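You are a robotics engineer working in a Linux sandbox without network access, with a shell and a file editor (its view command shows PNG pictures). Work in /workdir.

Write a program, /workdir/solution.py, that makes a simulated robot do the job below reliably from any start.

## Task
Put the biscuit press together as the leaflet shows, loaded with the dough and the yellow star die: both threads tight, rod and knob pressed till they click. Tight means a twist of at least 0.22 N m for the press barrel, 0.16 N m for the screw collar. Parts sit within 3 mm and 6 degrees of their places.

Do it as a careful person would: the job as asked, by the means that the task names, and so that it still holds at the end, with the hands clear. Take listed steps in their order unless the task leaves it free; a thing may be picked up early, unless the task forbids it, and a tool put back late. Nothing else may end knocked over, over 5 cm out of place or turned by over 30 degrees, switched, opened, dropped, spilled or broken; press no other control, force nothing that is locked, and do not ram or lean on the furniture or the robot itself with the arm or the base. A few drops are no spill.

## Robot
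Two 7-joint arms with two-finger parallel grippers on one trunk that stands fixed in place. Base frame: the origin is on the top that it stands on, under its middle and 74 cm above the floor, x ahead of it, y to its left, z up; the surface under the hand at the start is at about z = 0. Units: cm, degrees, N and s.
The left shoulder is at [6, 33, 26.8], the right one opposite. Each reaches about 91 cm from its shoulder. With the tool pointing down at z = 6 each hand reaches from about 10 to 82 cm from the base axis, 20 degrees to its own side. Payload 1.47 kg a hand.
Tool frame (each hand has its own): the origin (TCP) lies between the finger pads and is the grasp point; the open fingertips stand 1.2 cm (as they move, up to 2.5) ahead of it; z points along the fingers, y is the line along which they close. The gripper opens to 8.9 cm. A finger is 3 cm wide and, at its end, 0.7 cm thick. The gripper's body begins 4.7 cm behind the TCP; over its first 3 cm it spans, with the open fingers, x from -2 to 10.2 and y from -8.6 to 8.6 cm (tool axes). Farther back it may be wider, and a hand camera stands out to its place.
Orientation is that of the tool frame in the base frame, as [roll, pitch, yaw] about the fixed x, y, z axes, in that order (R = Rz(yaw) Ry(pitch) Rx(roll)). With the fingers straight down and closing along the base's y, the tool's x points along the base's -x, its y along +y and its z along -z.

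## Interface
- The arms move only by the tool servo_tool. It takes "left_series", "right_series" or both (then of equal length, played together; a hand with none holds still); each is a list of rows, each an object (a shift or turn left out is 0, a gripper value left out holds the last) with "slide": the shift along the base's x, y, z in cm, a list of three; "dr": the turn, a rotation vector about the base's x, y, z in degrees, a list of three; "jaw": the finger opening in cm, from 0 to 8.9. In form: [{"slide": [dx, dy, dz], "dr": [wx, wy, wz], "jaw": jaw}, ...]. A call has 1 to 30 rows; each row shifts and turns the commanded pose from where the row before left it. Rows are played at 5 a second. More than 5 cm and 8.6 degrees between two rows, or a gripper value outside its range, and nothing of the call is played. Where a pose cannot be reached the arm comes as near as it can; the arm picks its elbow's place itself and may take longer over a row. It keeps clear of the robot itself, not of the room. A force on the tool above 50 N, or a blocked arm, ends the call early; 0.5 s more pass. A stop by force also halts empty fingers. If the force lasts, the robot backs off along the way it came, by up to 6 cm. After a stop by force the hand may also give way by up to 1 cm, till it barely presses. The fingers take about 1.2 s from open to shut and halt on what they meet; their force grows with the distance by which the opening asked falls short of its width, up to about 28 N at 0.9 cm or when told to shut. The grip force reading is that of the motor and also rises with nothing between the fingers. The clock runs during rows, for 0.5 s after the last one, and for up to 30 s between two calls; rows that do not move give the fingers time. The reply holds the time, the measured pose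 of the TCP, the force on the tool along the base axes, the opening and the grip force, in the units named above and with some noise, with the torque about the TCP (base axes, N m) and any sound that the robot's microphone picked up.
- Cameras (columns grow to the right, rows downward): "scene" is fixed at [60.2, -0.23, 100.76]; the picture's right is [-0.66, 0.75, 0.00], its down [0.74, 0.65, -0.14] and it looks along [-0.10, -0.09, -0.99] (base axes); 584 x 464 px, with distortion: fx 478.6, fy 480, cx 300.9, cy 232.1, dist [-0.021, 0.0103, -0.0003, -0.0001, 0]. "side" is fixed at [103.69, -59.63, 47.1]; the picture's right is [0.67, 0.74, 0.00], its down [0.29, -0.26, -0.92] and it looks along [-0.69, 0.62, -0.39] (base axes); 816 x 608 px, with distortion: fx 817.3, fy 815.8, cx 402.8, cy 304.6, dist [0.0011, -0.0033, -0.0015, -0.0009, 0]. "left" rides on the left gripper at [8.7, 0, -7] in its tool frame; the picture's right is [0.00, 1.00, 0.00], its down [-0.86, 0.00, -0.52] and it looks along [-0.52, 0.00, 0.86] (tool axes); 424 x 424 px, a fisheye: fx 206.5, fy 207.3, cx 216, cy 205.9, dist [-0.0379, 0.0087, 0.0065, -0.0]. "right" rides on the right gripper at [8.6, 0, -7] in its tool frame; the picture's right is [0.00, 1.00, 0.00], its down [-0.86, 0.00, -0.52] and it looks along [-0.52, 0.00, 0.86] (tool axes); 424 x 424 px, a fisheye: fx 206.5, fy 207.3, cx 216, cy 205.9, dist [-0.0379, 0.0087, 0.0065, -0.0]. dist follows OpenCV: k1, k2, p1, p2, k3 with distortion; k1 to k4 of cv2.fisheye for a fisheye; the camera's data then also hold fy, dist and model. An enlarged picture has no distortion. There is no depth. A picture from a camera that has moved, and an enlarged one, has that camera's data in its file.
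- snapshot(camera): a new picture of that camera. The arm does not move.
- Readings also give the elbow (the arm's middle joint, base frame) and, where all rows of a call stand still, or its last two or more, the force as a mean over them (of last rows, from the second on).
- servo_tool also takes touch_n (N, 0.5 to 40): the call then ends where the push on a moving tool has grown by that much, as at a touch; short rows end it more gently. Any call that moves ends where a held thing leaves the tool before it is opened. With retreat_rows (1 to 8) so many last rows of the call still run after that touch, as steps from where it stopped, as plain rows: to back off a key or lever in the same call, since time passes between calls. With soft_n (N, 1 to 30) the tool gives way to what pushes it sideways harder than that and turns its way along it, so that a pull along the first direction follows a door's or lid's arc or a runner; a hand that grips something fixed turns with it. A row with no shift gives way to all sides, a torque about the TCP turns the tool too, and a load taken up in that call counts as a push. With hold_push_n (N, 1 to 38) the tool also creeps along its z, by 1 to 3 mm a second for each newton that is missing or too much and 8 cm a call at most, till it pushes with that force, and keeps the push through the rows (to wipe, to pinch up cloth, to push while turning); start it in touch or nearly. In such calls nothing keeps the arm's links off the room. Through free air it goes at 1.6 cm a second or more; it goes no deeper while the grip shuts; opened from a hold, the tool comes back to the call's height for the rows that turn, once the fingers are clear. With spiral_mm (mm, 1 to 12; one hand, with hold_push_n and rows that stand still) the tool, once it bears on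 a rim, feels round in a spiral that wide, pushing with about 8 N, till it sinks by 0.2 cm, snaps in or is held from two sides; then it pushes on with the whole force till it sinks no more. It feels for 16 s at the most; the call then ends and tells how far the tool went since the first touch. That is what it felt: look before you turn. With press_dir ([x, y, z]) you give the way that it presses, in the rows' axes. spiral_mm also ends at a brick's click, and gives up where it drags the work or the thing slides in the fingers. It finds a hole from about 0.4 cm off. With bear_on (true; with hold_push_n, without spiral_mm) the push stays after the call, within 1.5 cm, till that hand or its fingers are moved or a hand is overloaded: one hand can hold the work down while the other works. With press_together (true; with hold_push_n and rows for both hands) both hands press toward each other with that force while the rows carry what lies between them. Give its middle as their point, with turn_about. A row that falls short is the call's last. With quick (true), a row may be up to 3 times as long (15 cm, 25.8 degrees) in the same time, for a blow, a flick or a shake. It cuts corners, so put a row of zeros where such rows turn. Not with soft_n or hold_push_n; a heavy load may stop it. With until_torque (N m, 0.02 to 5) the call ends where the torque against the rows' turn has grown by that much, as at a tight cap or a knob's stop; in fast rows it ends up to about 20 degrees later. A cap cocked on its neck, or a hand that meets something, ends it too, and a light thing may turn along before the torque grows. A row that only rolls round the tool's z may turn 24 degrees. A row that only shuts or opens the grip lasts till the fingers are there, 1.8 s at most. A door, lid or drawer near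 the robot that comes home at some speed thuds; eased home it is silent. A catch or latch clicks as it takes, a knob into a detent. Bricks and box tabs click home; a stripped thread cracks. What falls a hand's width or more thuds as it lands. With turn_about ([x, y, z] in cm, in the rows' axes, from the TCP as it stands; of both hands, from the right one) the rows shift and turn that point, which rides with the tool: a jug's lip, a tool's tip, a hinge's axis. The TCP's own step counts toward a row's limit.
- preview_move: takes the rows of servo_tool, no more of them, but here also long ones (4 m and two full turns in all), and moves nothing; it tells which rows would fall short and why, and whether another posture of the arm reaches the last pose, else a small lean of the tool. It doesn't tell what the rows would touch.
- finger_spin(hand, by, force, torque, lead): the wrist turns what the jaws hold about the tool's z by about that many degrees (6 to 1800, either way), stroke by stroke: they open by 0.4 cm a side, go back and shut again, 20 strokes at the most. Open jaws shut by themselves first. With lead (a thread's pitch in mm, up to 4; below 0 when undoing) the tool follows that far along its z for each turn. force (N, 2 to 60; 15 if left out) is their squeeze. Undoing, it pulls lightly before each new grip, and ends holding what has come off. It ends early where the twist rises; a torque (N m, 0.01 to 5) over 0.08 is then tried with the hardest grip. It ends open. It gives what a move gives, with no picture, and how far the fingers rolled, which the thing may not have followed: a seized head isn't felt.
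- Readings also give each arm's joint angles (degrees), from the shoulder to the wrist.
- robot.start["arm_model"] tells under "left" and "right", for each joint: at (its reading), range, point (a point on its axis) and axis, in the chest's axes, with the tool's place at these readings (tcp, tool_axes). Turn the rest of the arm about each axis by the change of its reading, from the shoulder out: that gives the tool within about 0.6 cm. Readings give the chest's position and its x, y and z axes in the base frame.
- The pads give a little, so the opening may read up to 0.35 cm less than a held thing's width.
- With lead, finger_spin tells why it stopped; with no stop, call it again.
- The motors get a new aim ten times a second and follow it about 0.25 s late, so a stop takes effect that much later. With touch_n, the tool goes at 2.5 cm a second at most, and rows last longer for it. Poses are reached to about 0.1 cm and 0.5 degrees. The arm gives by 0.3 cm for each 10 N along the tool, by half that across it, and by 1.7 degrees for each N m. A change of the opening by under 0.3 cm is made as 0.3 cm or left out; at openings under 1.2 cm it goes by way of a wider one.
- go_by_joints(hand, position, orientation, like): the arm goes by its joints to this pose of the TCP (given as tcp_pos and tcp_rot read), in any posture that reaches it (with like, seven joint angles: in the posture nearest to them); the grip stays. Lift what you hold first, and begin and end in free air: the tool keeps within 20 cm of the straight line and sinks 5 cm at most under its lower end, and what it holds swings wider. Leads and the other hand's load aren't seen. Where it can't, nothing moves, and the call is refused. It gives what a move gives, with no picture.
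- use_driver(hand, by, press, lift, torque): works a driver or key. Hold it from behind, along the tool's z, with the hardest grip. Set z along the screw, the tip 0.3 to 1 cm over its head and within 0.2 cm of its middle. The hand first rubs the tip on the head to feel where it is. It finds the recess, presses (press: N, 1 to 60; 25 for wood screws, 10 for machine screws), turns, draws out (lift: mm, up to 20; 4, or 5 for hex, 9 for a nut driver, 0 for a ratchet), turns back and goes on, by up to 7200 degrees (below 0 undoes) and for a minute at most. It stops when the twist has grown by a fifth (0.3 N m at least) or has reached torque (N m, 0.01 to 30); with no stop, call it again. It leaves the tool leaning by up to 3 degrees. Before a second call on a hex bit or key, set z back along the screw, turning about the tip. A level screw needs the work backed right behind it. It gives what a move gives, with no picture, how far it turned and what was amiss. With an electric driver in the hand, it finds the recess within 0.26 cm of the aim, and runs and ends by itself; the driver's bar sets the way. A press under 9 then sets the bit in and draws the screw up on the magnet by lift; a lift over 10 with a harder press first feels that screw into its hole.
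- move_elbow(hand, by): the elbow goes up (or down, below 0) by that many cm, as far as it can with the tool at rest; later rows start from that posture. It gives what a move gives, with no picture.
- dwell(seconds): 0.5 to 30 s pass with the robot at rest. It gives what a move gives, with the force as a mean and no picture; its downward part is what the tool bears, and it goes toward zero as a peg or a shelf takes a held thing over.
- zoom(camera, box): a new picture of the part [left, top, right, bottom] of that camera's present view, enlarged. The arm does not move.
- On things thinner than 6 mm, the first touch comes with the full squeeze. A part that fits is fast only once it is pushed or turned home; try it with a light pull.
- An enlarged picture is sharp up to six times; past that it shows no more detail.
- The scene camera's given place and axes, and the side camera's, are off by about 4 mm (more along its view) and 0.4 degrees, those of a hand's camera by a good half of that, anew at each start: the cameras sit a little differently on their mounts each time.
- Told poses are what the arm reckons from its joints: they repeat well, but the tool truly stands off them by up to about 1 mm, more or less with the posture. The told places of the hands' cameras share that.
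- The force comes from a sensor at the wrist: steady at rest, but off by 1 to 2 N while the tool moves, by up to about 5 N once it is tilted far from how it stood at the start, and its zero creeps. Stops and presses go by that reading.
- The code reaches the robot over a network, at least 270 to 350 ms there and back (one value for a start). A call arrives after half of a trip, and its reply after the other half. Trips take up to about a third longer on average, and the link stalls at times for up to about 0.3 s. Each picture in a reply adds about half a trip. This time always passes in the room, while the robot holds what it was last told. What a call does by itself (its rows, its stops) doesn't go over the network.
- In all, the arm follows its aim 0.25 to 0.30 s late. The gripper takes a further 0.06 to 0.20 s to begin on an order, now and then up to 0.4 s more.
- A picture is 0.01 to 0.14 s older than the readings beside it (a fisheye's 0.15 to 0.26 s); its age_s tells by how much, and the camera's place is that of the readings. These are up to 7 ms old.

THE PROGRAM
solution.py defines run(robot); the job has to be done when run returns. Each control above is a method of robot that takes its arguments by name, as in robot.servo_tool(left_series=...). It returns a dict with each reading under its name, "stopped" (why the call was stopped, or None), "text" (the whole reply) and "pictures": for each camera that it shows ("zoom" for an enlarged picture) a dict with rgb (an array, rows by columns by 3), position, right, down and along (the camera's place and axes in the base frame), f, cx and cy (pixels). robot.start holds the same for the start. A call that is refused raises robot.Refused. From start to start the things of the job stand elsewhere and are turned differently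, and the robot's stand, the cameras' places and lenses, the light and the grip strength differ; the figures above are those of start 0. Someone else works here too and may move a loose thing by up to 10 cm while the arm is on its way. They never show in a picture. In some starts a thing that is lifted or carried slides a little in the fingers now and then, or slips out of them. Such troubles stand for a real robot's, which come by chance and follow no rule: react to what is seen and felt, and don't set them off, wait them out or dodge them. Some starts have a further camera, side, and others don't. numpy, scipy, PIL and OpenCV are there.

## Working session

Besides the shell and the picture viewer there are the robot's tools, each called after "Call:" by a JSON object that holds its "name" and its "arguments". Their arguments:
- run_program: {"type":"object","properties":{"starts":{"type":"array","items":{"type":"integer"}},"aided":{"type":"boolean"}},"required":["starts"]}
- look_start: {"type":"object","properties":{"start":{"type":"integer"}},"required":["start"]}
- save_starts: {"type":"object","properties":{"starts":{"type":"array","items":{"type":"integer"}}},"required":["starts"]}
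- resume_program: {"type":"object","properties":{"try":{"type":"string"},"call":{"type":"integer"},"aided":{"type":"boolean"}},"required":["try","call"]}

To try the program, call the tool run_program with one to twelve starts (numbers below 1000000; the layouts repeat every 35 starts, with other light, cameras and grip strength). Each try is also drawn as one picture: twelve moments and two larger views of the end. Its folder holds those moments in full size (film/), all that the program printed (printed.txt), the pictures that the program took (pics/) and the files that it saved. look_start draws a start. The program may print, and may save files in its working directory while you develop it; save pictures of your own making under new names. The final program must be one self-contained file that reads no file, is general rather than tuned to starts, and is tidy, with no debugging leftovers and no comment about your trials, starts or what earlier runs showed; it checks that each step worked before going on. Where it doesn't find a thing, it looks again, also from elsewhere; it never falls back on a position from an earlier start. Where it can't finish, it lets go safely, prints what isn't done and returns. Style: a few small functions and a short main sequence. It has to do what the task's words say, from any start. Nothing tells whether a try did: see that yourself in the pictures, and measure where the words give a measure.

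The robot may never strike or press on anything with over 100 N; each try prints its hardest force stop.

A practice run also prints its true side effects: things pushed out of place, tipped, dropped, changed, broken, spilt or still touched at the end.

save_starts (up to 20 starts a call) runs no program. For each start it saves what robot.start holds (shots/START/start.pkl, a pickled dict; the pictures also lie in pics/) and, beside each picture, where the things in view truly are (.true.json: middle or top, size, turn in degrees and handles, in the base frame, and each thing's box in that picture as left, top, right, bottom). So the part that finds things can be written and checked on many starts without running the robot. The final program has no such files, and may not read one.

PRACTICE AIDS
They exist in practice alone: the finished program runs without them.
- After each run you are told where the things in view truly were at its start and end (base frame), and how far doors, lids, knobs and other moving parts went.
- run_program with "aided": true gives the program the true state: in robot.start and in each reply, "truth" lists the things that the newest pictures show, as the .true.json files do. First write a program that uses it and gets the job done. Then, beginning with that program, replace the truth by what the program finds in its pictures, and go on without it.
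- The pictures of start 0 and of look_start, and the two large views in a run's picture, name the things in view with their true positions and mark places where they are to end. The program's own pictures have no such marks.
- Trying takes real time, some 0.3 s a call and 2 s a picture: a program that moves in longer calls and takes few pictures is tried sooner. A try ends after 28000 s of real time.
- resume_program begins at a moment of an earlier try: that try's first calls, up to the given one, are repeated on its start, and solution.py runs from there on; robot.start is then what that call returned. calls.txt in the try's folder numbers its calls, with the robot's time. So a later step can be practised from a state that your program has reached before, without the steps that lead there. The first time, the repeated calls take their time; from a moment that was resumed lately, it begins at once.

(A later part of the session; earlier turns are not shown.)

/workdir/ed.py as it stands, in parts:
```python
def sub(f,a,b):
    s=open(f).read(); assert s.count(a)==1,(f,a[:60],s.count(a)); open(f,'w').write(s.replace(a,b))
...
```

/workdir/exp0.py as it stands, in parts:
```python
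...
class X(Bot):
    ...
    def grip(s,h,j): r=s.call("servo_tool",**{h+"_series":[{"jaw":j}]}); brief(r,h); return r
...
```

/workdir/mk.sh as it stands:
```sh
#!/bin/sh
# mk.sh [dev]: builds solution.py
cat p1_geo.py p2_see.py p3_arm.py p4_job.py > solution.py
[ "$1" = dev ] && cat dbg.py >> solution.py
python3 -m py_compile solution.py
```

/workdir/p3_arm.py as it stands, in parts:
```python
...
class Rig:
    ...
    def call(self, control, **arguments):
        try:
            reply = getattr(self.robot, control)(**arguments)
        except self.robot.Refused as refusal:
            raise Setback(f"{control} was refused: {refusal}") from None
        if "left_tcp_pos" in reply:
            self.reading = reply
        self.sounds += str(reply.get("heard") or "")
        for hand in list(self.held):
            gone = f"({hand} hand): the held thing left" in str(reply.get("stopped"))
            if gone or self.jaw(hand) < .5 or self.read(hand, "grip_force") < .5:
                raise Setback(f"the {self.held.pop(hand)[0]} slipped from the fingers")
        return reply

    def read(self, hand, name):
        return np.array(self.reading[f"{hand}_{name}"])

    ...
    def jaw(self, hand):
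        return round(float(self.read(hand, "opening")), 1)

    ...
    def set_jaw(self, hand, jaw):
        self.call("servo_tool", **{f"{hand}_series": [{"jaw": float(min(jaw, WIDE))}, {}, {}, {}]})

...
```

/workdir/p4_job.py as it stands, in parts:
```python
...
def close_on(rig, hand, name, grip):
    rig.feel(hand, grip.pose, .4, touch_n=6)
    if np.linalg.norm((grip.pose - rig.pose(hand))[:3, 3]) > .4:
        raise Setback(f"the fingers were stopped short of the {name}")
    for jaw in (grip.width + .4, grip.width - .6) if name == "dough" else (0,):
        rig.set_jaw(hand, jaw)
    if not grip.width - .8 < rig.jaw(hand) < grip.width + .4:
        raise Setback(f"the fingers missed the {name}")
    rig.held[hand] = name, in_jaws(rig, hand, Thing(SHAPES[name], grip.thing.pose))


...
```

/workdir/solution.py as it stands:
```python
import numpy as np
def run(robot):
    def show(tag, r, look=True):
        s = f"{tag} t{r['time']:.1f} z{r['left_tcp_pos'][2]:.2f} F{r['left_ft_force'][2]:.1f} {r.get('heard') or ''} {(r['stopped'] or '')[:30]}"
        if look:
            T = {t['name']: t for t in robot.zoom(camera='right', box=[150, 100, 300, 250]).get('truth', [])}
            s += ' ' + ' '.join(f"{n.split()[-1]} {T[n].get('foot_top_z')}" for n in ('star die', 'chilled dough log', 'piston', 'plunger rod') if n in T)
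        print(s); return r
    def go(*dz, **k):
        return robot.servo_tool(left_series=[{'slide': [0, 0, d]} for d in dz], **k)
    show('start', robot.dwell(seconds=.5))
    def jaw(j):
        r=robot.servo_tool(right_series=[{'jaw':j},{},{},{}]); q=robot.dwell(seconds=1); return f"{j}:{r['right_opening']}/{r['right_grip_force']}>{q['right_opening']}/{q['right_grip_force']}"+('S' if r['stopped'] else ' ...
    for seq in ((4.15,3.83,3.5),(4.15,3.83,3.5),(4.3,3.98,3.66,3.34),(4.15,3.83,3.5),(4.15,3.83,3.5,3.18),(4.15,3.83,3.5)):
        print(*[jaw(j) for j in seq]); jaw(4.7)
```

```bash
cd /workdir && cat p1_geo.py; cat dbg.py; cat ed.py; cat sm.sh
```

```text
"""Assembles the biscuit press. Units are cm, degrees and N; poses are 4 x 4 matrices."""
from collections import namedtuple
from functools import cache
from itertools import pairwise, product

import cv2
import numpy as np
from scipy.spatial.distance import cdist
from scipy.spatial.transform import Rotation

X, Y, Z = np.eye(3)


class Setback(Exception):
    """A step went wrong in a way that a fresh look and another attempt may mend."""


# ---------------------------------------------------------------- geometry

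def unit(v):
    return np.asarray(v, float) / np.linalg.norm(v)


def heading(azimuth, tilt=90):
    a, t = np.radians([azimuth, tilt])
    return np.array([np.cos(a) * np.sin(t), np.sin(a) * np.sin(t), np.cos(t)])


def angle(a, b):
    return np.degrees(np.arccos(np.clip(unit(a) @ unit(b), -1, 1)))


def frame(origin, z=Z, x=(1, 1e-3, 2e-3)):
    y = unit(np.cross(z, x))
    return np.vstack([np.c_[np.cross(y, unit(z)), y, unit(z), origin], [0, 0, 0, 1]])


def shift(v):
    return frame(v, Z, X)


def turn(degrees, about=(0, 0, 0)):
    """Turn by a rotation vector about a point."""
    pose = np.eye(4)
    pose[:3, :3] = Rotation.from_rotvec(degrees, degrees=True).as_matrix()
    pose[:3, 3] = about - pose[:3, :3] @ about
    return pose


def swing(a, b, about):
    """The shortest turn about a point that takes one direction to another."""
    return turn(unit(np.cross(a, b) + 1e-9) * angle(a, b), about)


def turn_between(a, b):
    return Rotation.from_matrix(b[:3, :3] @ a[:3, :3].T).as_rotvec(degrees=True)


def to_world(pose, points):
    return np.asarray(points, float) @ pose[:3, :3].T + pose[:3, 3]


def to_local(pose, points):
    return (points - pose[:3, 3]) @ pose[:3, :3]


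class Round:
    """A solid of revolution about z, made of coloured stretches from one (r, z) to the next."""

    def __init__(self, stretches, colours):
        self.stretches, self.colours = np.array(stretches, float), np.array(colours)
        self.corners = np.unique(self.stretches.reshape(-1, 2), axis=0)
        self.radius, self.height = self.corners.max(0)
        self.middle = Z * self.height / 2
        self.reach = np.hypot(self.radius, self.height / 2)
        self.colour = "red" if "red" in colours else colours[-1]
        self.mark = Z * self.stretches[self.colours == self.colour, :, 1].mean()

    def cast(self, eye, rays):
        """How many ray lengths away each ray meets the surface, and the colour there."""
        start = self.stretches[:, 0]
        dr, dz = (self.stretches[:, 1] - start).T
        dz = np.where(abs(dz) < 1e-3, 1e-3, dz)
        r0, r1 = start[:, 0] + dr / dz * (eye[2] - start[:, 1]), dr / dz * rays[:, 2:]
        a = (rays[:, :2] ** 2).sum(1)[:, None] - r1 ** 2 + 1e-12
        b = (rays[:, :2] @ eye[:2])[:, None] - r0 * r1
        square = b * b - a * (eye[:2] @ eye[:2] - r0 ** 2)
        t = (-b + np.sqrt(abs(square)) * [[[-1]], [[1]]]) / a
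        along = (eye[2] + t * rays[:, 2:] - start[:, 1]) / dz
        t = np.where((square > 0) & (t > 0) & (abs(along - .5) <= .5), t, np.inf).min(0)
        return t.min(1), self.colours[t.argmin(1)]

    def edges(self, eye, step):
        """Points and tangents along the rims and the two side contours."""
        points, tangents = [], []
        for r, z in self.corners[self.corners[:, 0] > 0]:
            a = np.linspace(0, 2 * np.pi, max(10, int(6.3 * r / step)), endpoint=False)
            points.append(np.c_[r * np.cos(a), r * np.sin(a), 0 * a + z])
            tangents.append(np.c_[-np.sin(a), np.cos(a), 0 * a])
        for (r0, z0), (r1, z1) in self.stretches:
            if z1 - z0 < step:
                continue
            graze = (r0 + (r1 - r0) / (z1 - z0) * (eye[2] - z0)) / (np.hypot(*eye[:2]) + 1e-6)
            for side in (-1, 1) if abs(graze) < 1 else ():
                out = heading(np.degrees(np.arctan2(eye[1], eye[0]) + side * np.arccos(graze)))
                line = out * (r1 - r0) + Z * (z1 - z0)
                part = np.arange(step / 2, z1 - z0, step)[:, None] / (z1 - z0)
                points.append(out * r0 + Z * z0 + part * line)
                tangents.append(np.tile(unit(line), (len(part), 1)))
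        return np.vstack(points), np.vstack(tangents)

    def distance(self, points):
        """Distance to the outer surface, below 0 inside."""
        r, z = np.hypot(points[:, :1], points[:, 1:2]), points[:, 2:]
        walls = self.stretches[self.stretches[:, 1, 1] > self.stretches[:, 0, 1]]
        gaps = np.array([r - walls[:, :, 0].mean(1), np.maximum(walls[:, 0, 1] - z, z - walls[:, 1, 1])])
        return (np.linalg.norm(gaps.clip(0), axis=0) + gaps.max(0).clip(None, 0)).min(1)


def lathe(outline, colours):
    return Round(list(zip(outline, outline[1:])), np.resize(colours.split(), len(outline) - 1))


def stack(heights):
    """The named parts on one axis, each at its height."""
    return Round(np.vstack([SHAPES[name].stretches + [0, z] for name, z in heights.items()]),
                 np.concatenate([SHAPES[name].colours for name in heights]))


class Box:
    """A box between two corners."""

    def __init__(self, low, high, colour="board"):
        self.low, self.high = np.sort([low, high], axis=0).astype(float)
        self.colour, self.colours = colour, np.array([colour])
        self.middle = self.mark = (self.low + self.high) / 2
        self.reach = np.linalg.norm(self.high - self.middle)

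    def cast(self, eye, rays):
        t = (np.array([self.low, self.high])[:, None] - eye) / (rays + 1e-9)
        near, far = t.min(0).max(1), t.max(0).min(1)
        return np.where((near < far) & (near > 0), near, np.inf), self.colours.repeat(len(rays))

    def edges(self, eye=None, step=1.0):
        points, tangents = [], []
        for k in range(3):
            lines = [np.linspace(a, b, 2 + (i == k) * int((b - a) / step))
                     for i, (a, b) in enumerate(zip(self.low, self.high))]
            points += product(*lines)
            tangents += [np.eye(3)[k]] * 4 * len(lines[k])
        return np.array(points), np.array(tangents)

    def distance(self, points):
        gaps = np.maximum(self.low - points, points - self.high)
        return np.linalg.norm(gaps.clip(0), axis=1) + gaps.max(1).clip(None, 0)


class Balls:
    """Balls about points."""

    def __init__(self, centres, radii):
        self.centres, self.radii, self.middle = centres, radii, centres.mean(0)
        self.reach = (np.linalg.norm(centres - self.middle, axis=1) + radii).max()

    def cast(self, eye, rays):
        t = rays @ (self.centres - eye).T / (rays ** 2).sum(1)[:, None]
        miss = np.linalg.norm(eye + t[..., None] * rays[:, None] - self.centres, axis=2)
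        return np.where((miss < self.radii) & (t > 0), t, np.inf).min(1), None

    def distance(self, points):
        return (cdist(points, self.centres) - self.radii).min(1)


class Thing:
    """A shape at a pose."""

    def __init__(self, shape, pose, score=0.0):
        self.shape, self.pose, self.score = shape, pose, score
        self.foot, self.axis = pose[:3, 3], pose[:3, 2]
        self.middle = to_world(pose, shape.middle)

    def moved(self, motion):
        return Thing(self.shape, motion @ self.pose, self.score)

    def cast(self, eye, rays):
        return self.shape.cast(to_local(self.pose, eye), rays @ self.pose[:3, :3])

    def distance(self, points):
        return self.shape.distance(to_local(self.pose, points))


# ---------------------------------------------------------------- what there is

DIE = [(0, 0), (2.4, 0), (2.5, .1), (2.5, .6), (2.4, .7), (0, .7)]
SHAPES = {
    "leaflet": Box((-30.5, -21, -.3), (0, 21, 0), "white"),
    "board": Box((-12.5, -9.5, 0), (12.5, 9.5, 1)),
    "peg": lathe([(0, 0), (.45, 0), (.45, 2), (0, 2)], "board"),
    "socket": lathe([(0, 0), (1.4, 0), (1.4, 2.4), (.69, 2.4), (.69, 0)], "board"),
    "die": lathe(DIE, "yellow"),
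    "blue die": lathe(DIE, "blue"),
    "pink die": lathe(DIE, "pink"),
    "barrel": lathe([(2.2, 0), (2.5, 0), (2.5, 1.8), (2.5, 8.7), (2.5, 10.5), (2.2, 10.5), (2.2, 8.7),
                     (2.2, 1.8), (2.2, 0)], "white white glass red red red glass white"),
    "ring": lathe([(2, 0), (3.6, 0), (3.6, .25), (2.9, 1.4), (2.9, 3.4), (2.7, 3.4), (2.55, 3.25),
                   (2.55, 1.4), (2, 1.4), (2, 0)], "red"),
    "collar": lathe([(2.55, 0), (2.9, 0), (2.9, 1.8), (1.2, 1.8), (1.2, 2.5), (.56, 2.5), (.56, 1.4),
                     (2.55, 1.4), (2.55, 0)], "red"),
    "knob": lathe([(.4, 0), (1.05, 0), (1.05, 1.6), (2, 1.6), (2, 2.6), (1.2, 3.1), (0, 3.2), (0, 1.3),
                   (.4, 1.3), (.4, 0)], "red"),
    "piston": lathe([(0, 0), (2.02, 0), (2.15, .13), (2.15, 1.2), (1, 1.2), (1, 3.6), (.72, 3.6),
                     (.52, 3.4), (.52, 2), (0, 2)], "white"),
    "dough": lathe([(0, 0), (1.85, 0), (2.05, .2), (2.05, 6), (1.85, 6.2), (0, 6.2)], "dough"),
    "spring": lathe([(0, 0), (.95, 0), (.95, 5.6), (0, 5.6)], "coil"),
    "rod": lathe([(0, 0), (.5, 0), (.5, 9.2), (.35, 9.2), (.35, 10.5), (0, 10.5)], "any any metal any metal"),
}
# The rod is a mirror: upright it takes the table's colour, lying down it shines but for its flanks.
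STANDING_ROD = stack({"socket": 0, "rod": 0})
LYING_ROD = lathe([(0, 0), (.43, 0), (.43, 9.2), (.28, 9.2), (.28, 10.5), (0, 10.5)], "metal")
# The tilts in which a part can come to rest, the likeliest first; all others only stand upright.
RESTS = {"barrel": (90, 0, 180), "collar": (0, 18, 180, 90), "knob": (0, 180, 60, 90), "piston": (0, 22, 110, 180),
         "dough": (0, 90), "spring": (0, 90), "rod": (0, 90), "die": (0, 15)}


# ================= development aids (not part of the final program)
import time as _time, traceback as _tb, pickle as _pk
np.set_printoptions(precision=2, suppress=True, linewidth=220)
_LOG = open("log.txt", "w"); _N = [0, 0]; _TRUTH = {}; _RIG = []
_NAME = {"press foot ring": "ring", "star die": "die", "press barrel": "barrel", "chilled dough log": "dough", "piston": "piston",
         "plunger rod": "rod", "screw collar": "collar", "long spring": "spring", "palm knob": "knob"}
def log(*a):
    print(f"[{_N[0]}]", *a, file=_LOG, flush=True)
def _shape_name(sh):
    if sh is STANDING_ROD or sh is LYING_ROD: return "rod"
    return next((n for n, s in SHAPES.items() if s is sh), "press")
_call = Rig.call
def call(self, control, **k):
    _N[0] += 1
    if not _RIG: _RIG.append(self)
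    try: r = _call(self, control, **k)
    except Setback as e:
        log("REFUSED", control, e, {a: np.round(b, 1) for a, b in k.items() if a in ("position", "like")}); raise
    for t in r.get("truth", []):
        if t["name"] in _NAME: _TRUTH[_NAME[t["name"]]] = t
    if control in ("servo_tool", "go_by_joints"):
        h = k.get("hand") or ("left" if "left_series" in k else "right")
        rows = k.get(h + "_series", [])
        what = f"jaw {rows[0]['jaw']:.1f}" if rows and "jaw" in rows[0] else f"{len(rows)} rows" if rows else "joints"
        log(f"t{r['time']:.0f}", h[0].upper(), what, self.read(h, "tcp_pos"), "F", self.read(h, "ft_force"), "Mz", r[h + "_moment"][2], "op", r[h + "_opening"], r[h + "_grip_force"],
            "q", np.round(self.read(h, "joint angles")).astype(int), "HEARD " + str(r["heard"]) if r.get("heard") else "", "STOP " + r["stopped"][:110] if r["stopped"] else "",
            "|".join(l[:120] for l in r["text"].split("\n") if not l.startswith(("left_", "right_", "chest", "time:", "stopped in", "heard")) and "joints allow" not in l))
    return r
Rig.call = call
_look = Rig.look
def look(self, camera, *a, **k):
    v = _look(self, camera, *a, **k); v.tag = f"{_N[0]:03d}_{camera}"; v.drawn = []
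    return v
Rig.look = look
def _draw(v, t):
    v.drawn.append(t)
    im = v.rgb.clip(0, 255).astype(np.uint8)[:, :, ::-1].copy()
    for t, c in zip(v.drawn[-2:], [(0, 255, 0), (255, 255, 0)]):
        for u in v.edges(t, t.shape.reach / 12)[1]: cv2.circle(im, (int(u[0] * 16), int(u[1] * 16)), 10, c, -1, cv2.LINE_AA, 4)
    cv2.imwrite(f"o{v.tag}.jpg", im)
def _tell(kind, t, views):
    n = _shape_name(t.shape); tr = _TRUTH.get("ring" if n == "press" else n); d = ""
    if tr: d = f"err {(to_world(t.pose, 1.7 * Z) if n == 'press' else t.middle) - tr['centre']} true tilt {tr.get('tilt', 0)}"
    log("  ", kind, n, f"sc {t.score:.2f} foot", t.foot, f"tilt {angle(t.axis, Z):.1f}", d, [v.tag for v in views])
    for v in views: _draw(v, t)
_fit, _rec, _depth = fit, recognise, [0]
_vinit = View.__init__
def _init(self, picture, tint, point, *a, **k):
    _vinit(self, picture, tint, point, *a, **k); self.made = (picture, tint, point)
View.__init__ = _init
def _plain(t):
    s = t.shape
    return ("box", s.low, s.high, t.pose) if isinstance(s, Box) else (_shape_name(s) if s is not STANDING_ROD else "press", s.stretches, s.colours, t.pose)
_SAVED = set()
def _dump(thing, views, a, t):
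    for v in views:
        if v.tag not in _SAVED:
            _SAVED.add(v.tag); p, tint, point = v.made
            _pk.dump(({**p, "rgb": cv2.imencode(".jpg", p["rgb"], [1, 97])[1]}, tint, point, v.slack), open(f"v{v.tag}.pkl", "wb"))
    with open("fits.pkl", "ab") as f:
        _pk.dump(dict(n=_N[0], thing=_plain(thing), out=_plain(t), score=t.score, args=a, truth=dict(_TRUTH), views=[(v.tag, [_plain(x) for x in v.screens]) for v in views]), f)
def fit(thing, views, *a, **k):
    t = _fit(thing, views, *a, **k)
    if not _depth[0] and isinstance(t.shape, Round): _dump(thing, views, a, t)
    if not _depth[0] and isinstance(t.shape, Round): _tell("fit", t, views)
    return t
def recognise(name, shape, views, *a, **k):
    _depth[0] += 1
    try: t = _rec(name, shape, views, *a, **k)
    finally: _depth[0] -= 1
    _tell("rec", t, views)
    return t
def _wrap(n, show=False):
    f = globals()[n]
    def g(*a, **k):
        log(">", n, [x for x in a if isinstance(x, str)]) if not show else None
        t0 = _time.process_time()
        try: r = f(*a, **k)
        except Exception as e:
            if not getattr(e, "told", 0): log("SETBACK in", n, e if isinstance(e, Setback) else "Error " + _tb.format_exc()); e.told = 1
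            raise
        if show: log("  ", n, "->", show(r), f"{_time.process_time() - t0:.1f}s")
        return r
    globals()[n] = g
for _n in ("do_step", "survey", "pick_up", "hand_over", "line_up", "put_in", "tighten", "steady", "recover", "put_down", "check", "find_from_elsewhere", "lower", "poke", "press_down"): _wrap(_n)
_wrap("seen_in_place", lambda r: f"sc {r.score:.2f} foot {r.foot} tilt {angle(r.axis, Z):.1f}")
_wrap("twist", lambda r: f"{r:.3f}")
_wrap("free_swing", lambda r: np.round(r[:3]))
_wrap("easiest", lambda r: (r[0], "z", r[1].pose[:3, 2], "x", r[1].pose[:3, 0], np.round(r[2])))
_run = run
def run(robot):
    for t in robot.start.get("truth", []):
        if t["name"] in _NAME: _TRUTH[_NAME[t["name"]]] = t
    try: _run(robot)
    except Exception:
        log(_tb.format_exc()); print(_tb.format_exc()[-600:])
    log("cpu", _time.process_time())
def sub(f,a,b):
    s=open(f).read(); assert s.count(a)==1,(f,a[:60],s.count(a)); open(f,'w').write(s.replace(a,b))
def redef(f,name,new):
    """replaces a top-level function"""
    import re
    s=open(f).read(); m=re.search(r'^def %s\(.*?(?=^\S|\Z)'%name,s[:],re.S|re.M) 
    i=s.index('def %s('%name) if s.startswith('def %s('%name) else s.index('\ndef %s('%name)+1
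    m=re.search(r'\n\n\n(?=\S)|\Z',s[i:]); open(f,'w').write(s[:i]+new.strip('\n')+('\n' if i+m.start()==len(s) else '')+s[i+m.start():])
#!/bin/sh
# sm.sh RUNPREFIX: one summary block per start
for d in runs/$1_*; do echo "== $d $(tail -1 $d/log.txt)"; grep "SETBACK\|seen_in\|> poke\|> put_down\|> find_from\|Error\|HEARD" $d/log.txt | grep -v "HEARD snap" | sed 's/ q \[[^]]*\]//; s/  */ /g; s/ seen_in_place -> sc//; s/foot \[ *[-0-9.]* *[-0-9.]* */z/; s/ *\] tilt /,/; s/ [0-9.]*s$//; s/.* HEARD/HEARD/; s/0\././' | cut -c1-110 | tr '\n' ';'; echo; done
```

```bash
cd /workdir && cat p2_see.py
```

```text
# ---------------------------------------------------------------- seeing

# Each colour is bounded by lines p * violet + q * cool > limit, measured from the table's own tint.
COLOURS = {
    "red": [(1, 0, .35), (0, -1, 0)],
    "pink": [(1, 0, .28), (0, 1, .04), (.8, -1, 0)],
    "blue": [(0, 1, .62)],
    "yellow": [(-1, 0, .3)],
    "dough": [(-3, 0, .15), (1, 0, -.3)],
    "white": [(0, 1, .3), (0, -1, -.62), (-1, 0, -.3)],
    "metal": [(0, 1, .27), (-1, 0, -.35)],
    "coil": [(2, 1, .36), (-1, 0, -.35)],
    "wood": [(0, -1, -.2), (0, 1, -.2), (1, 0, -.12), (-1, 0, -.12)],
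    "board": [(0, 2, .15), (0, -1, -.28)],
}
TABLE = np.array([(8, -58, -1), (70, 52, 9)])    # where things may be
WAYS = 8                                        # edge directions told apart
LAYER = {colour: WAYS + k for k, colour in enumerate(COLOURS)}


def chroma(rgb):
    r, g, b = np.log(rgb + 4).transpose(2, 0, 1)
    return np.array([r + b - 2 * g, b - r])


def table_tint(rgb):
    violet, cool = chroma(cv2.GaussianBlur(rgb.astype(np.float32), (0, 0), 1.5))
    wood = (abs(violet + .13) < .12) & (abs(cool + .5) < .25)
    return np.array([np.median(violet[wood]), np.percentile(cool[wood], 40)])


def colour_map(rgb, tint, name, scale):
    violet, cool = chroma(rgb) - tint[:, None, None]
    margin = np.min([p * violet + q * cool - limit for p, q, limit in COLOURS[name]], axis=0)
    share = (.5 + margin / .16).clip(0, 1).astype(np.float32)
    if name == "coil" and scale > 8:            # grey and finely striped, with the gaps filled in
        disc = cv2.getStructuringElement(cv2.MORPH_ELLIPSE, (int(.7 * scale + 1.5) | 1,) * 2)
        shade = np.log(rgb + 8)
        stripes = np.linalg.norm(shade - cv2.GaussianBlur(shade, (0, 0), max(.06 * scale, 1.2)), axis=2)
        share, stripes = (cv2.morphologyEx(m, cv2.MORPH_CLOSE, disc) for m in (share, stripes))
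        share = np.minimum(share, (cv2.morphologyEx(stripes, cv2.MORPH_OPEN, disc) * 14 - .5).clip(0))
    return share


class View:
    """An undistorted picture of what lies round a point, and what hides things in it."""

    def __init__(self, picture, tint, point, screens=(), slack=(.03, .03)):
        self.axes = np.array([picture["right"], picture["down"], picture["along"]])
        self.eye, self.f = np.array(picture["position"]), picture["f"]
        self.centre = np.array([picture["cx"], picture["cy"]])
        self.screens, self.slack = screens, np.array(slack)
        self.scale = self.f / (self.axes[2] @ (point - self.eye))
        self.rgb = cv2.GaussianBlur(picture["rgb"].astype(np.float32), (0, 0), .7)
        self.shrink = min(1, 10 / self.scale)
        self.coil = colour_map(self.rgb, tint, "coil", self.scale)
        small, coil = (cv2.GaussianBlur(cv2.resize(m, None, fx=self.shrink, fy=self.shrink,
                                                   interpolation=cv2.INTER_AREA), (0, 0), .5)
                       for m in (self.rgb, self.coil))
        gx, gy = (cv2.Sobel(np.log(small + 8), -1, *k) / 8 for k in ((1, 0), (0, 1)))
        ways = [np.linalg.norm(gx * np.cos(a) + gy * np.sin(a), axis=2) for a in np.arange(WAYS) * np.pi / WAYS]
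        ways = (ways - .6 * np.roll(ways, WAYS // 2, axis=0)).clip(0) ** 2
        hues = [coil if c == "coil" else colour_map(small, tint, c, 0) for c in COLOURS]
        self.layers = np.array([*(ways / (ways + .035 ** 2)), *hues], np.float32)

    def pixels(self, points):
        local = (points - self.eye) @ self.axes.T
        return self.f * local[..., :2] / local[..., 2:] + self.centre

    def rays(self, pixels):
        return np.c_[(pixels - self.centre) / self.f, np.ones(len(pixels))] @ self.axes

    def at_height(self, pixels, z):
        rays = self.rays(np.atleast_2d(pixels))
        return self.eye + rays * (z - self.eye[2]) / rays[:, 2:]

    def shows(self, points, screens):
        """Which of the points are in the picture with none of the screens in front of them."""
        pixels = self.pixels(points)
        shown = ((pixels > 2) & (pixels < np.array(self.rgb.shape[1::-1]) - 3)).all(1)
        for thing in screens:
            shown &= thing.cast(self.eye, points - self.eye)[0] > 1 - .06 * self.scale / self.f
        return shown

    def before(self, thing):
        """The other things that may stand in front of this one."""
        sight = unit(thing.middle - self.eye)
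        return [other for other in self.screens if other.shape is not thing.shape and
                np.linalg.norm(np.cross(other.middle - self.eye, sight)) < other.shape.reach + thing.shape.reach]

    def table_top(self):
        """The outline, in pixels, of all the wood that the picture shows."""
        wood = cv2.erode(np.uint8(self.layers[LAYER["wood"]] > .5), np.ones((7, 7)))
        _, labels, stats, _ = cv2.connectedComponentsWithStats(cv2.dilate(wood, np.ones((7, 7))))
        large = np.flatnonzero(stats[:, cv2.CC_STAT_AREA] > wood.sum() / 10)
        pixels = cv2.findNonZero(np.uint8(np.isin(labels, large) & (labels > 0)))
        return np.zeros((1, 2)) if pixels is None else cv2.convexHull(pixels)[:, 0] / self.shrink

    def edges(self, thing, step):
        """The thing's visible edge points, their pixels and the edges' normals in the picture."""
        points, tangents = thing.shape.edges(to_local(thing.pose, self.eye), step)
        points, tangents = to_world(thing.pose, points), tangents @ thing.pose[:3, :3].T
        shown = self.shows(points, [thing, *self.before(thing)])
        pixels = self.pixels(points[shown])
        normals = (self.pixels(points[shown] + .01 * tangents[shown]) - pixels) @ [[0, 1], [-1, 0]]
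        return points[shown], pixels, normals / (np.linalg.norm(normals, axis=1)[:, None] + 1e-9)

    def match(self, thing, within=0.0):
        """The thing slid level, by that many cm at most, to where it looks most like the picture."""
        shape, home = thing.shape, self.pixels(thing.middle)
        _, rim, normals = self.edges(thing, shape.reach / 8)
        way = np.round(np.arctan2(normals[:, 1], normals[:, 0]) * WAYS / np.pi).astype(int) % WAYS
        grid = home + (np.mgrid[-13:14, -13:14].reshape(2, -1).T * shape.reach / 11
                       * self.f / (self.axes[2] @ (thing.middle - self.eye)))
        depth, colour = thing.cast(self.eye, self.rays(grid))
        inside = np.isfinite(depth)
        beside = cv2.dilate(inside.reshape(27, 27).astype(np.uint8), np.ones((3, 3))).ravel() > inside
        depth[~inside] = self.axes[2] @ (thing.middle - self.eye)
        shown = self.shows(self.eye + self.rays(grid) * depth[:, None], self.before(thing))
        tinted = inside & shown & np.isin(colour, list(COLOURS))
        if len(rim) < 8:
            return Thing(shape, thing.pose)
        span = int(within * self.scale * self.shrink)
        steps = np.mgrid[-span:span + 1, -span:span + 1].reshape(2, -1).T

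        def mean(layer, pixels, default=0.0):
            u, v = np.round((pixels.T + .5) * self.shrink - .5).astype(int)
            height, width = self.layers.shape[1:]
            index = ((layer * height + v) * width + u)[:, None] + steps @ [1, width]
            return (self.layers.take(index, mode="clip").sum(0) + 2 * default) / (len(u) + 2)

        hue = (mean(np.array([LAYER[c] for c in colour[tinted]], int), grid[tinted], .7)
               - .6 * mean(LAYER[shape.colour], grid[beside & shown]))
        edge = hue if shape.colour == "coil" else mean(way, rim)
        scores = np.sqrt(edge.clip(0) * hue.clip(0)) * min(1, 2 * shown[inside].mean() if inside.any() else 0)
        best = scores.argmax()
        place = self.at_height(home + steps[best] / self.shrink, thing.middle[2])[0]
        return Thing(shape, shift(place - thing.middle) @ thing.pose, float(scores[best]))

    def misfit(self, thing, within):
        """For each edge point: how far off the picture's edge lies, and how much that counts."""
        points, pixels, normals = self.edges(thing, thing.shape.reach / 20)
        if len(points) == 0:
            return points, pixels, normals, np.zeros(0), np.zeros(0)
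        image = 5 * self.coil if thing.shape.colour == "coil" else np.sqrt(self.rgb)
        span = max(within * self.scale, 2.0)
        offsets = np.linspace(-span, span, 21)
        ahead, behind = (cv2.remap(image, np.float32(pixels[:, None] + (offsets + s)[:, None] * normals[:, None]),
                                   None, cv2.INTER_LINEAR, borderMode=cv2.BORDER_REPLICATE)
                         for s in np.array([1, -1]) * max(span / 10, 1))
        contrast = np.linalg.norm(np.atleast_3d(ahead - behind), axis=2)
        peak = (contrast[:, 1:-1] >= np.maximum(contrast[:, :-2], contrast[:, 2:])) * contrast[:, 1:-1]
        best = (np.sqrt(peak) * np.exp(-(offsets[1:-1] / span) ** 2)).argmax(1)
        before, top, after = (contrast[np.arange(len(best)), best + k] for k in range(3))
        fine = ((after - before) / (2 * (2 * top - before - after) + 1e-6)).clip(-1, 1)
        off, noise = offsets[best + 1] + fine * span / 10, max(span / 3, .7)
        sure = 1 - 1 / (1 + (peak.max(1).clip(None, top) / .5) ** 2)
        return points, pixels, normals, off, np.sqrt(sure / (noise ** 2 + off ** 2) * min(1, 100 / len(off)))

    def offset(self, thing, within):
        """Like misfit, for the thing as a whole."""
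        found, home = self.match(thing, within), self.pixels(thing.middle)
        weight = np.full(2, found.score * 10 / self.scale)
        return np.tile(thing.middle, (2, 1)), np.tile(home, (2, 1)), np.eye(2), self.pixels(found.middle) - home, weight


def fit(thing, views, loose=(1, 1, 1, 15, 15, 15), within=.5):
    """The thing shifted and turned so that its edges lie on those of all the views.

    Each view may be off sideways, downward and in scale by its own slack.
    """
    sigma = np.r_[loose, np.ravel([[*view.slack, .015] for view in views])]
    state, first = np.zeros(len(sigma)), thing
    for span in [None, *np.geomspace(max(.4, thing.shape.reach / 14), .08, 8)]:
        rows, gaps = [np.diag(1 / sigma)], [-state / sigma]
        for k, view in enumerate(views):
            own = slice(6 + 3 * k, 9 + 3 * k)
            slips = np.c_[view.axes[:2].T, view.eye - thing.middle]
            seen = thing.moved(shift(slips @ state[own]))
            points, pixels, normals, off, weight = view.misfit(seen, span) if span else view.offset(seen, within)
            pull = np.c_[normals * view.f, -((pixels - view.centre) * normals).sum(1)] @ view.axes
            pull /= (points - view.eye) @ view.axes[2:].T
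            row = np.zeros((len(points), len(sigma)))
            row[:, :6], row[:, own] = np.c_[pull, np.radians(np.cross(points - seen.middle, pull))], pull @ slips
            rows.append(row * weight[:, None])
            gaps.append(off * weight)
        state += np.linalg.lstsq(np.vstack(rows), np.concatenate(gaps), rcond=None)[0]
        thing = first.moved(shift(state[:3]) @ turn(state[3:6], first.middle))
    thing.score = np.mean([view.match(thing.moved(shift(slip[:2] @ view.axes[:2])), .11).score
                           for view, slip in zip(views, state[6:].reshape(-1, 3))])
    return thing


def polish(thing, view, pivots, steps=(8, 4)):
    """The thing swung about its middle, and slid a little, for as long as it matches better."""
    thing = view.match(thing, .5)
    for step in steps:
        for _ in range(4):
            best = max((view.match(thing.moved(turn(sign * step * pivot, thing.middle)), .4)
                        for pivot in pivots for sign in (-1, 1)), key=score)
            if best.score < thing.score + .005:
                break
            thing = best
    return thing


def score(thing):
    return thing.score


def outline(thing, step=.7):
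    return to_world(thing.pose, thing.shape.edges(9 * X, step)[0])


def end_for_end(thing):
    return thing.moved(turn(180 * thing.pose[:3, 0], thing.middle))


def rest_poses(name, shape, tilt):
    """The thing at that tilt, turned every way, at the height where it is likely to rest."""
    if name == "leaflet":
        return [Thing(shape, turn(a * Z) @ turn(60.5 * Y)) for a in range(-9, 10, 3)]
    if name == "board":
        return [Thing(shape, turn(a * Z)) for a in range(-28, 29, 4)]
    if name == "rod" and tilt == 0:
        return [Thing(STANDING_ROD, shift(Z))]
    shape, floor = LYING_ROD if name == "rod" else shape, 2 if "die" in name else .5 * (name != "press")
    things = [Thing(shape, frame(0 * Z, heading(a, tilt))) for a in range(0, 360, 15 if tilt % 180 else 360)]
    return [thing.moved(shift(Z * (floor - outline(thing)[:, 2].min()))) for thing in things]


def blobs(view, shape, count, screens=()):
    """The points on the table where the shape's colour gathers most, in patches of about its size."""
    share = view.layers[LAYER[shape.colour]]
    pixels = (np.mgrid[:share.shape[0], :share.shape[1]][::-1].reshape(2, -1).T + .5) / view.shrink - .5
    places = view.at_height(pixels, 2.0)
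    top = cv2.fillConvexPoly(np.zeros(share.shape), np.int32(view.table_top() * view.shrink), 1).ravel()
    within = top * ((places > TABLE[0]) & (places < TABLE[1])).all(1)
    size = getattr(shape, "radius", shape.reach / 1.5) * view.scale * view.shrink
    share = (cv2.GaussianBlur(share * within.reshape(share.shape), (0, 0), .6 * size, borderType=cv2.BORDER_CONSTANT)
             - isinstance(shape, Round) * cv2.GaussianBlur(share, (0, 0), 2 * size))
    peaks = np.flatnonzero((share == cv2.dilate(share, np.ones((int(size) + 2,) * 2))) & (share > .08))
    places = places[peaks[np.argsort(-share.flat[peaks])]]
    return places[view.shows(view.at_height(view.pixels(places), 0), screens)][:count]


def search(poses, view, point, within):
    """The best match among the poses, each with its colour about where the point is seen."""
    pixel, marks = view.pixels(point), [to_world(thing.pose, thing.shape.mark) for thing in poses]
    return max((view.match(thing.moved(shift(view.at_height(pixel, mark[2])[0] - mark)), within)
                for thing, mark in zip(poses, marks)), key=score)


def recognise(name, shape, views, point, within=2.5):
    """The thing with its colour near that point, resting in the way that fits the views best."""
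    view, tilts, fits = views[-1], RESTS.get(name, (0,)), []
    found = [search(rest_poses(name, shape, tilt), view, point, within) for tilt in tilts]
    for rank, (thing, tilt) in enumerate(zip(found, tilts)):
        if thing.score < max(map(score, found)) - .25:
            continue
        sway = .01, .01, .01
        if thing.shape is LYING_ROD:            # its thin end shows best in the first view, which is the steepest
            thing = max((polish(way, views[0], [Z], (8, 4, 2)) for way in (thing, end_for_end(thing))), key=score)
            sway = .5, .5, 3
        elif tilt % 180:
            thing, sway = polish(thing, view, [Z, unit(np.cross(Z, thing.axis))]), (8, 8, 8)
        fits.append((fit(thing, views, (1, 1, .7, *sway)), .03 * rank + .03 * (rank > 1)))
    return max(fits, key=lambda found: found[0].score - found[1])[0]


def find_flat(name, view):
    """Fits of the leaflet or a board, one for each patch of its colour, the best first."""
    shape, found = SHAPES[name], []
    for point in blobs(view, shape, 3):
        best = max((search(rest_poses(name, shape, 0), view, point + np.r_[step, 0] * shape.reach / 3,
                           1 + shape.reach / 4) for step in product((-1, 0, 1), repeat=2)), key=score)
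        found.append(fit(polish(best, view, [Z], (1,)), [view], (2, 2, .01, .01, .01, 3)))
    return sorted(found, key=score, reverse=True)
```

```bash
cd /workdir && cat > /tmp/c.py <<'E'
from ed import *
sub('p3_arm.py','''            gone = f"({hand} hand): the held thing left" in str(reply.get("stopped"))
            if gone or self.jaw(hand) < .5 or self.read(hand, "grip_force") < .5:
''','''            gone = f"({hand} hand): the held thing left" in str(reply.get("stopped"))
            firm = self.held[hand][0] != "dough"   # the dough is held too lightly for that warning to be trusted
            if gone and firm or self.jaw(hand) < .5 or self.read(hand, "grip_force") < .5:
''')
sub('p4_job.py','''        rig.set_jaw(hand, jaw)
    if not grip.width - .8''','''        rig.set_jaw(hand, jaw)
    rig.call("dwell", seconds=1)
    if not grip.width - .8''')
E
python3 - < /tmp/c.py; grep -n "held thing left" runs/*/log.txt | sed 's/ q \[[^]]*\]//; s/  */ /g' | cut -c1-260 | tail -30
```

```text
runs/018_start1/log.txt:38:[31] t51 R joints [ 51.92 -10.58 16.23] F [ 0.2 -0.1 -0.1] Mz 0.0 op 1.44 1.7 HEARD thud STOP stopped (right hand): the held thing left the tool; the commanded pose is now the measured one stopped (right hand): the held thing left th
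runs/018_start1/log.txt:39:[31] SETBACK in line_up stopped (right hand): the held thing left the tool; the commanded pose is now the measured one
runs/027_start10/log.txt:268:[229] t467 R jaw 3.5 [ 38.38 -30.66 8. ] F [0.2 0.5 0. ] Mz 0.02 op 3.69 3.1 STOP stopped in row 4 (right hand): the held thing left the tool; the commanded pose is now the measured one 
runs/027_start10/log.txt:292:[247] t497 R jaw 3.5 [ 38.53 -30.76 8.01] F [0.3 0.4 0. ] Mz 0.0 op 3.69 3.9 STOP stopped in row 4 (right hand): the held thing left the tool; the commanded pose is now the measured one 
runs/027_start36/log.txt:259:[218] t461 L jaw 8.9 [35.03 37.99 32.01] F [0.2 0.4 0.4] Mz -0.01 op 8.87 0.0 STOP stopped in row 1 (right hand): the held thing left the tool; the commanded pose is now the measured one 
```

```bash
cd /workdir && sed -n 262,300p runs/027_start10/log.txt | sed 's/ q \[[^]]*\]//; s/  */ /g' | cut -c1-200; echo; sed -n 252,262p runs/027_start36/log.txt | sed 's/ q \[[^]]*\]//; s/  */ /g' | cut -c1-200
```

```text
[224] t456 R joints [ 38.36 -30.61 13.57] F [-0.1 0.6 0.1] Mz 0.01 op 6.63 0.0 
[225] rec dough sc 0.83 foot [ 38.23 -30.53 0.71] tilt 0.0 err [-0.17 -0.23 -0.29] true tilt 0 ['223_right', '225_right']
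[225] easiest -> ('right', 'z', array([-0., -0., -1.]), 'x', array([ 1., -0., -0.]), array([ 4., -19., 0., 155., -0., 45., 5.])) 0.5s
[226] t459 R joints [ 38.4 -30.47 12.56] F [0. 0.4 0. ] Mz 0.01 op 6.63 0.1 
[227] t462 R 12 rows [ 38.39 -30.67 7.96] F [ 0. 0.5 -0.2] Mz 0.02 op 6.63 0.0 
[228] t464 R jaw 4.5 [ 38.38 -30.66 7.96] F [ 0. 0.6 -0.1] Mz 0.01 op 4.53 0.1 
[229] t467 R jaw 3.5 [ 38.38 -30.66 8. ] F [0.2 0.5 0. ] Mz 0.02 op 3.69 3.1 STOP stopped in row 4 (right hand): the held thing left the tool; the commanded pose is now the measured one 
[230] REFUSED servo_tool the dough slipped from the fingers {}
[230] SETBACK in pick_up the dough slipped from the fingers
[230] > recover []
[232] t472 L jaw 8.9 [34.99 33.12 31.98] F [0.7 0.1 0. ] Mz 0.0 op 8.87 0.0 
[233] t474 R jaw 5.5 [ 38.39 -30.64 10.05] F [ 0. 0.5 -0.3] Mz 0.01 op 5.52 0.2 
[233] > do_step ['dough']
[233] > survey ['press', 'dough']
[234] t475 R joints [ 38.36 -30.65 16.76] F [ 0.1 0.3 -0.1] Mz 0.0 op 5.52 0.0 
[235] t477 R joints [ 35.01 -38.04 32. ] F [ 0.1 0.5 -0.1] Mz 0.01 op 5.52 0.2 
[237] rec press sc 0.89 foot [ 42.62 -11.03 0.2 ] tilt 0.0 err [ 0.12 -0.03 0.2 ] true tilt 0 ['237_scene']
[238] rec dough sc 0.87 foot [ 38.16 -31.03 0.21] tilt 0.0 err [-0.24 -0.43 -0.79] true tilt 0 ['238_scene']
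[238] > pick_up ['dough']
[238] easiest -> ('right', 'z', array([ 0., 0., -1.]), 'x', array([0.97, 0.26, 0. ]), array([ 4., -28., 0., 144., -0., 64., -11.])) 0.9s
[239] t482 R jaw 6.7 [ 35.02 -38.01 31.98] F [ 0.1 0.5 -0.1] Mz 0.0 op 6.73 0.0 
[240] t484 R joints [ 38.43 -30.88 22.53] F [ 0.3 0.7 -0.1] Mz 0.01 op 6.73 0.0 
[241] rec dough sc 0.83 foot [ 38.16 -30.95 0.14] tilt 0.0 err [-0.24 -0.35 -0.86] true tilt 0 ['241_right']
[241] easiest -> ('right', 'z', array([-0., 0., -1.]), 'x', array([0.71, 0.71, 0. ]), array([ 4., -20., 0., 154., -0., 47., -41.])) 0.5s
[242] t487 R joints [ 38.44 -30.89 13.49] F [ 0.2 0.6 -0.2] Mz 0.01 op 6.73 0.0 
[243] rec dough sc 0.82 foot [ 38.38 -30.94 0.59] tilt 0.0 err [-0.02 -0.34 -0.41] true tilt 0 ['241_right', '243_right']
[243] easiest -> ('right', 'z', array([ 0., 0., -1.]), 'x', array([0.71, 0.71, 0. ]), array([ 4., -19., 0., 154., -0., 44., -41.])) 0.5s
[244] t490 R joints [ 38.51 -30.76 12.56] F [ 0.2 0.3 -0.1] Mz 0.01 op 6.73 0.0 
[245] t493 R 12 rows [ 38.48 -30.75 7.97] F [ 0.3 0.3 -0.5] Mz 0.01 op 6.73 0.0 
[246] t495 R jaw 4.5 [ 38.53 -30.76 7.99] F [ 0.1 0.5 -0.1] Mz 0.0 op 4.53 0.0 
[247] t497 R jaw 3.5 [ 38.53 -30.76 8.01] F [0.3 0.4 0. ] Mz 0.0 op 3.69 3.9 STOP stopped in row 4 (right hand): the held thing left the tool; the commanded pose is now the measured one 
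[248] t500 R 9 rows [ 38.51 -30.78 17.04] F [ 0.3 0.4 -1.3] Mz 0.0 op 3.56 1.9 
[248] > put_in ['right', 'dough']
[248] > line_up ['right', 'dough']
[249] t501 L jaw 8.9 [34.99 33.12 31.98] F [0.7 0. 0. ] Mz 0.0 op 8.87 0.1 
[250] t503 L joints [35. 33.1 48. ] F [ 0.6 0.2 -0.1] Mz 0.01 op 8.87 0.0 
[251] t505 L joints [40.72 19.2 47.11] F [ 0.3 -0.1 0.5] Mz -0.01 op 8.87 0.1 
[252] t507 L joints [42.67 5.58 47.95] F [ 0.1 -0.1 0.7] Mz -0.01 op 8.87 0.1 
[253] t509 L joints [42.6 5.61 28.19] F [0.5 0. 0.8] Mz -0.05 op 8.87 0.1 

[212] easiest -> ('right', 'z', array([-0., 0., -1.]), 'x', array([ 1., 0., -0.]), array([ 25., -3., 0., 139., 0., 44., 25.])) 0.5s
[213] t450 R joints [ 42.89 -15.74 12.54] F [ 0.4 0.3 -0.3] Mz 0.0 op 6.59 0.0 
[214] t454 R 12 rows [ 42.89 -15.77 8.01] F [ 0.3 0.4 -0.1] Mz 0.0 op 6.59 0.0 
[215] t456 R jaw 4.5 [ 42.88 -15.78 8.01] F [ 0.4 0.4 -0.2] Mz 0.0 op 4.52 0.1 
[216] t459 R jaw 3.5 [ 42.96 -15.73 8.1 ] F [0.4 0.4 2.3] Mz 0.0 op 3.08 14.5 
[216] SETBACK in pick_up the fingers missed the dough
[216] > recover []
[218] t461 L jaw 8.9 [35.03 37.99 32.01] F [0.2 0.4 0.4] Mz -0.01 op 8.87 0.0 STOP stopped in row 1 (right hand): the held thing left the tool; the commanded pose is now the measured one 
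[219] t463 R jaw 5.5 [ 42.89 -15.74 7.96] F [ 0.5 0.5 -0.4] Mz 0.01 op 5.47 0.1 
[220] t468 R 11 rows [ 42.84 -15.78 18.02] F [ 0.3 0.5 -0.3] Mz 0.0 op 5.47 0.1 
[220] > do_step ['dough']
```

```bash
cd /workdir && sh mk.sh dev && wc -l solution.py
```

```text
1608 solution.py
```

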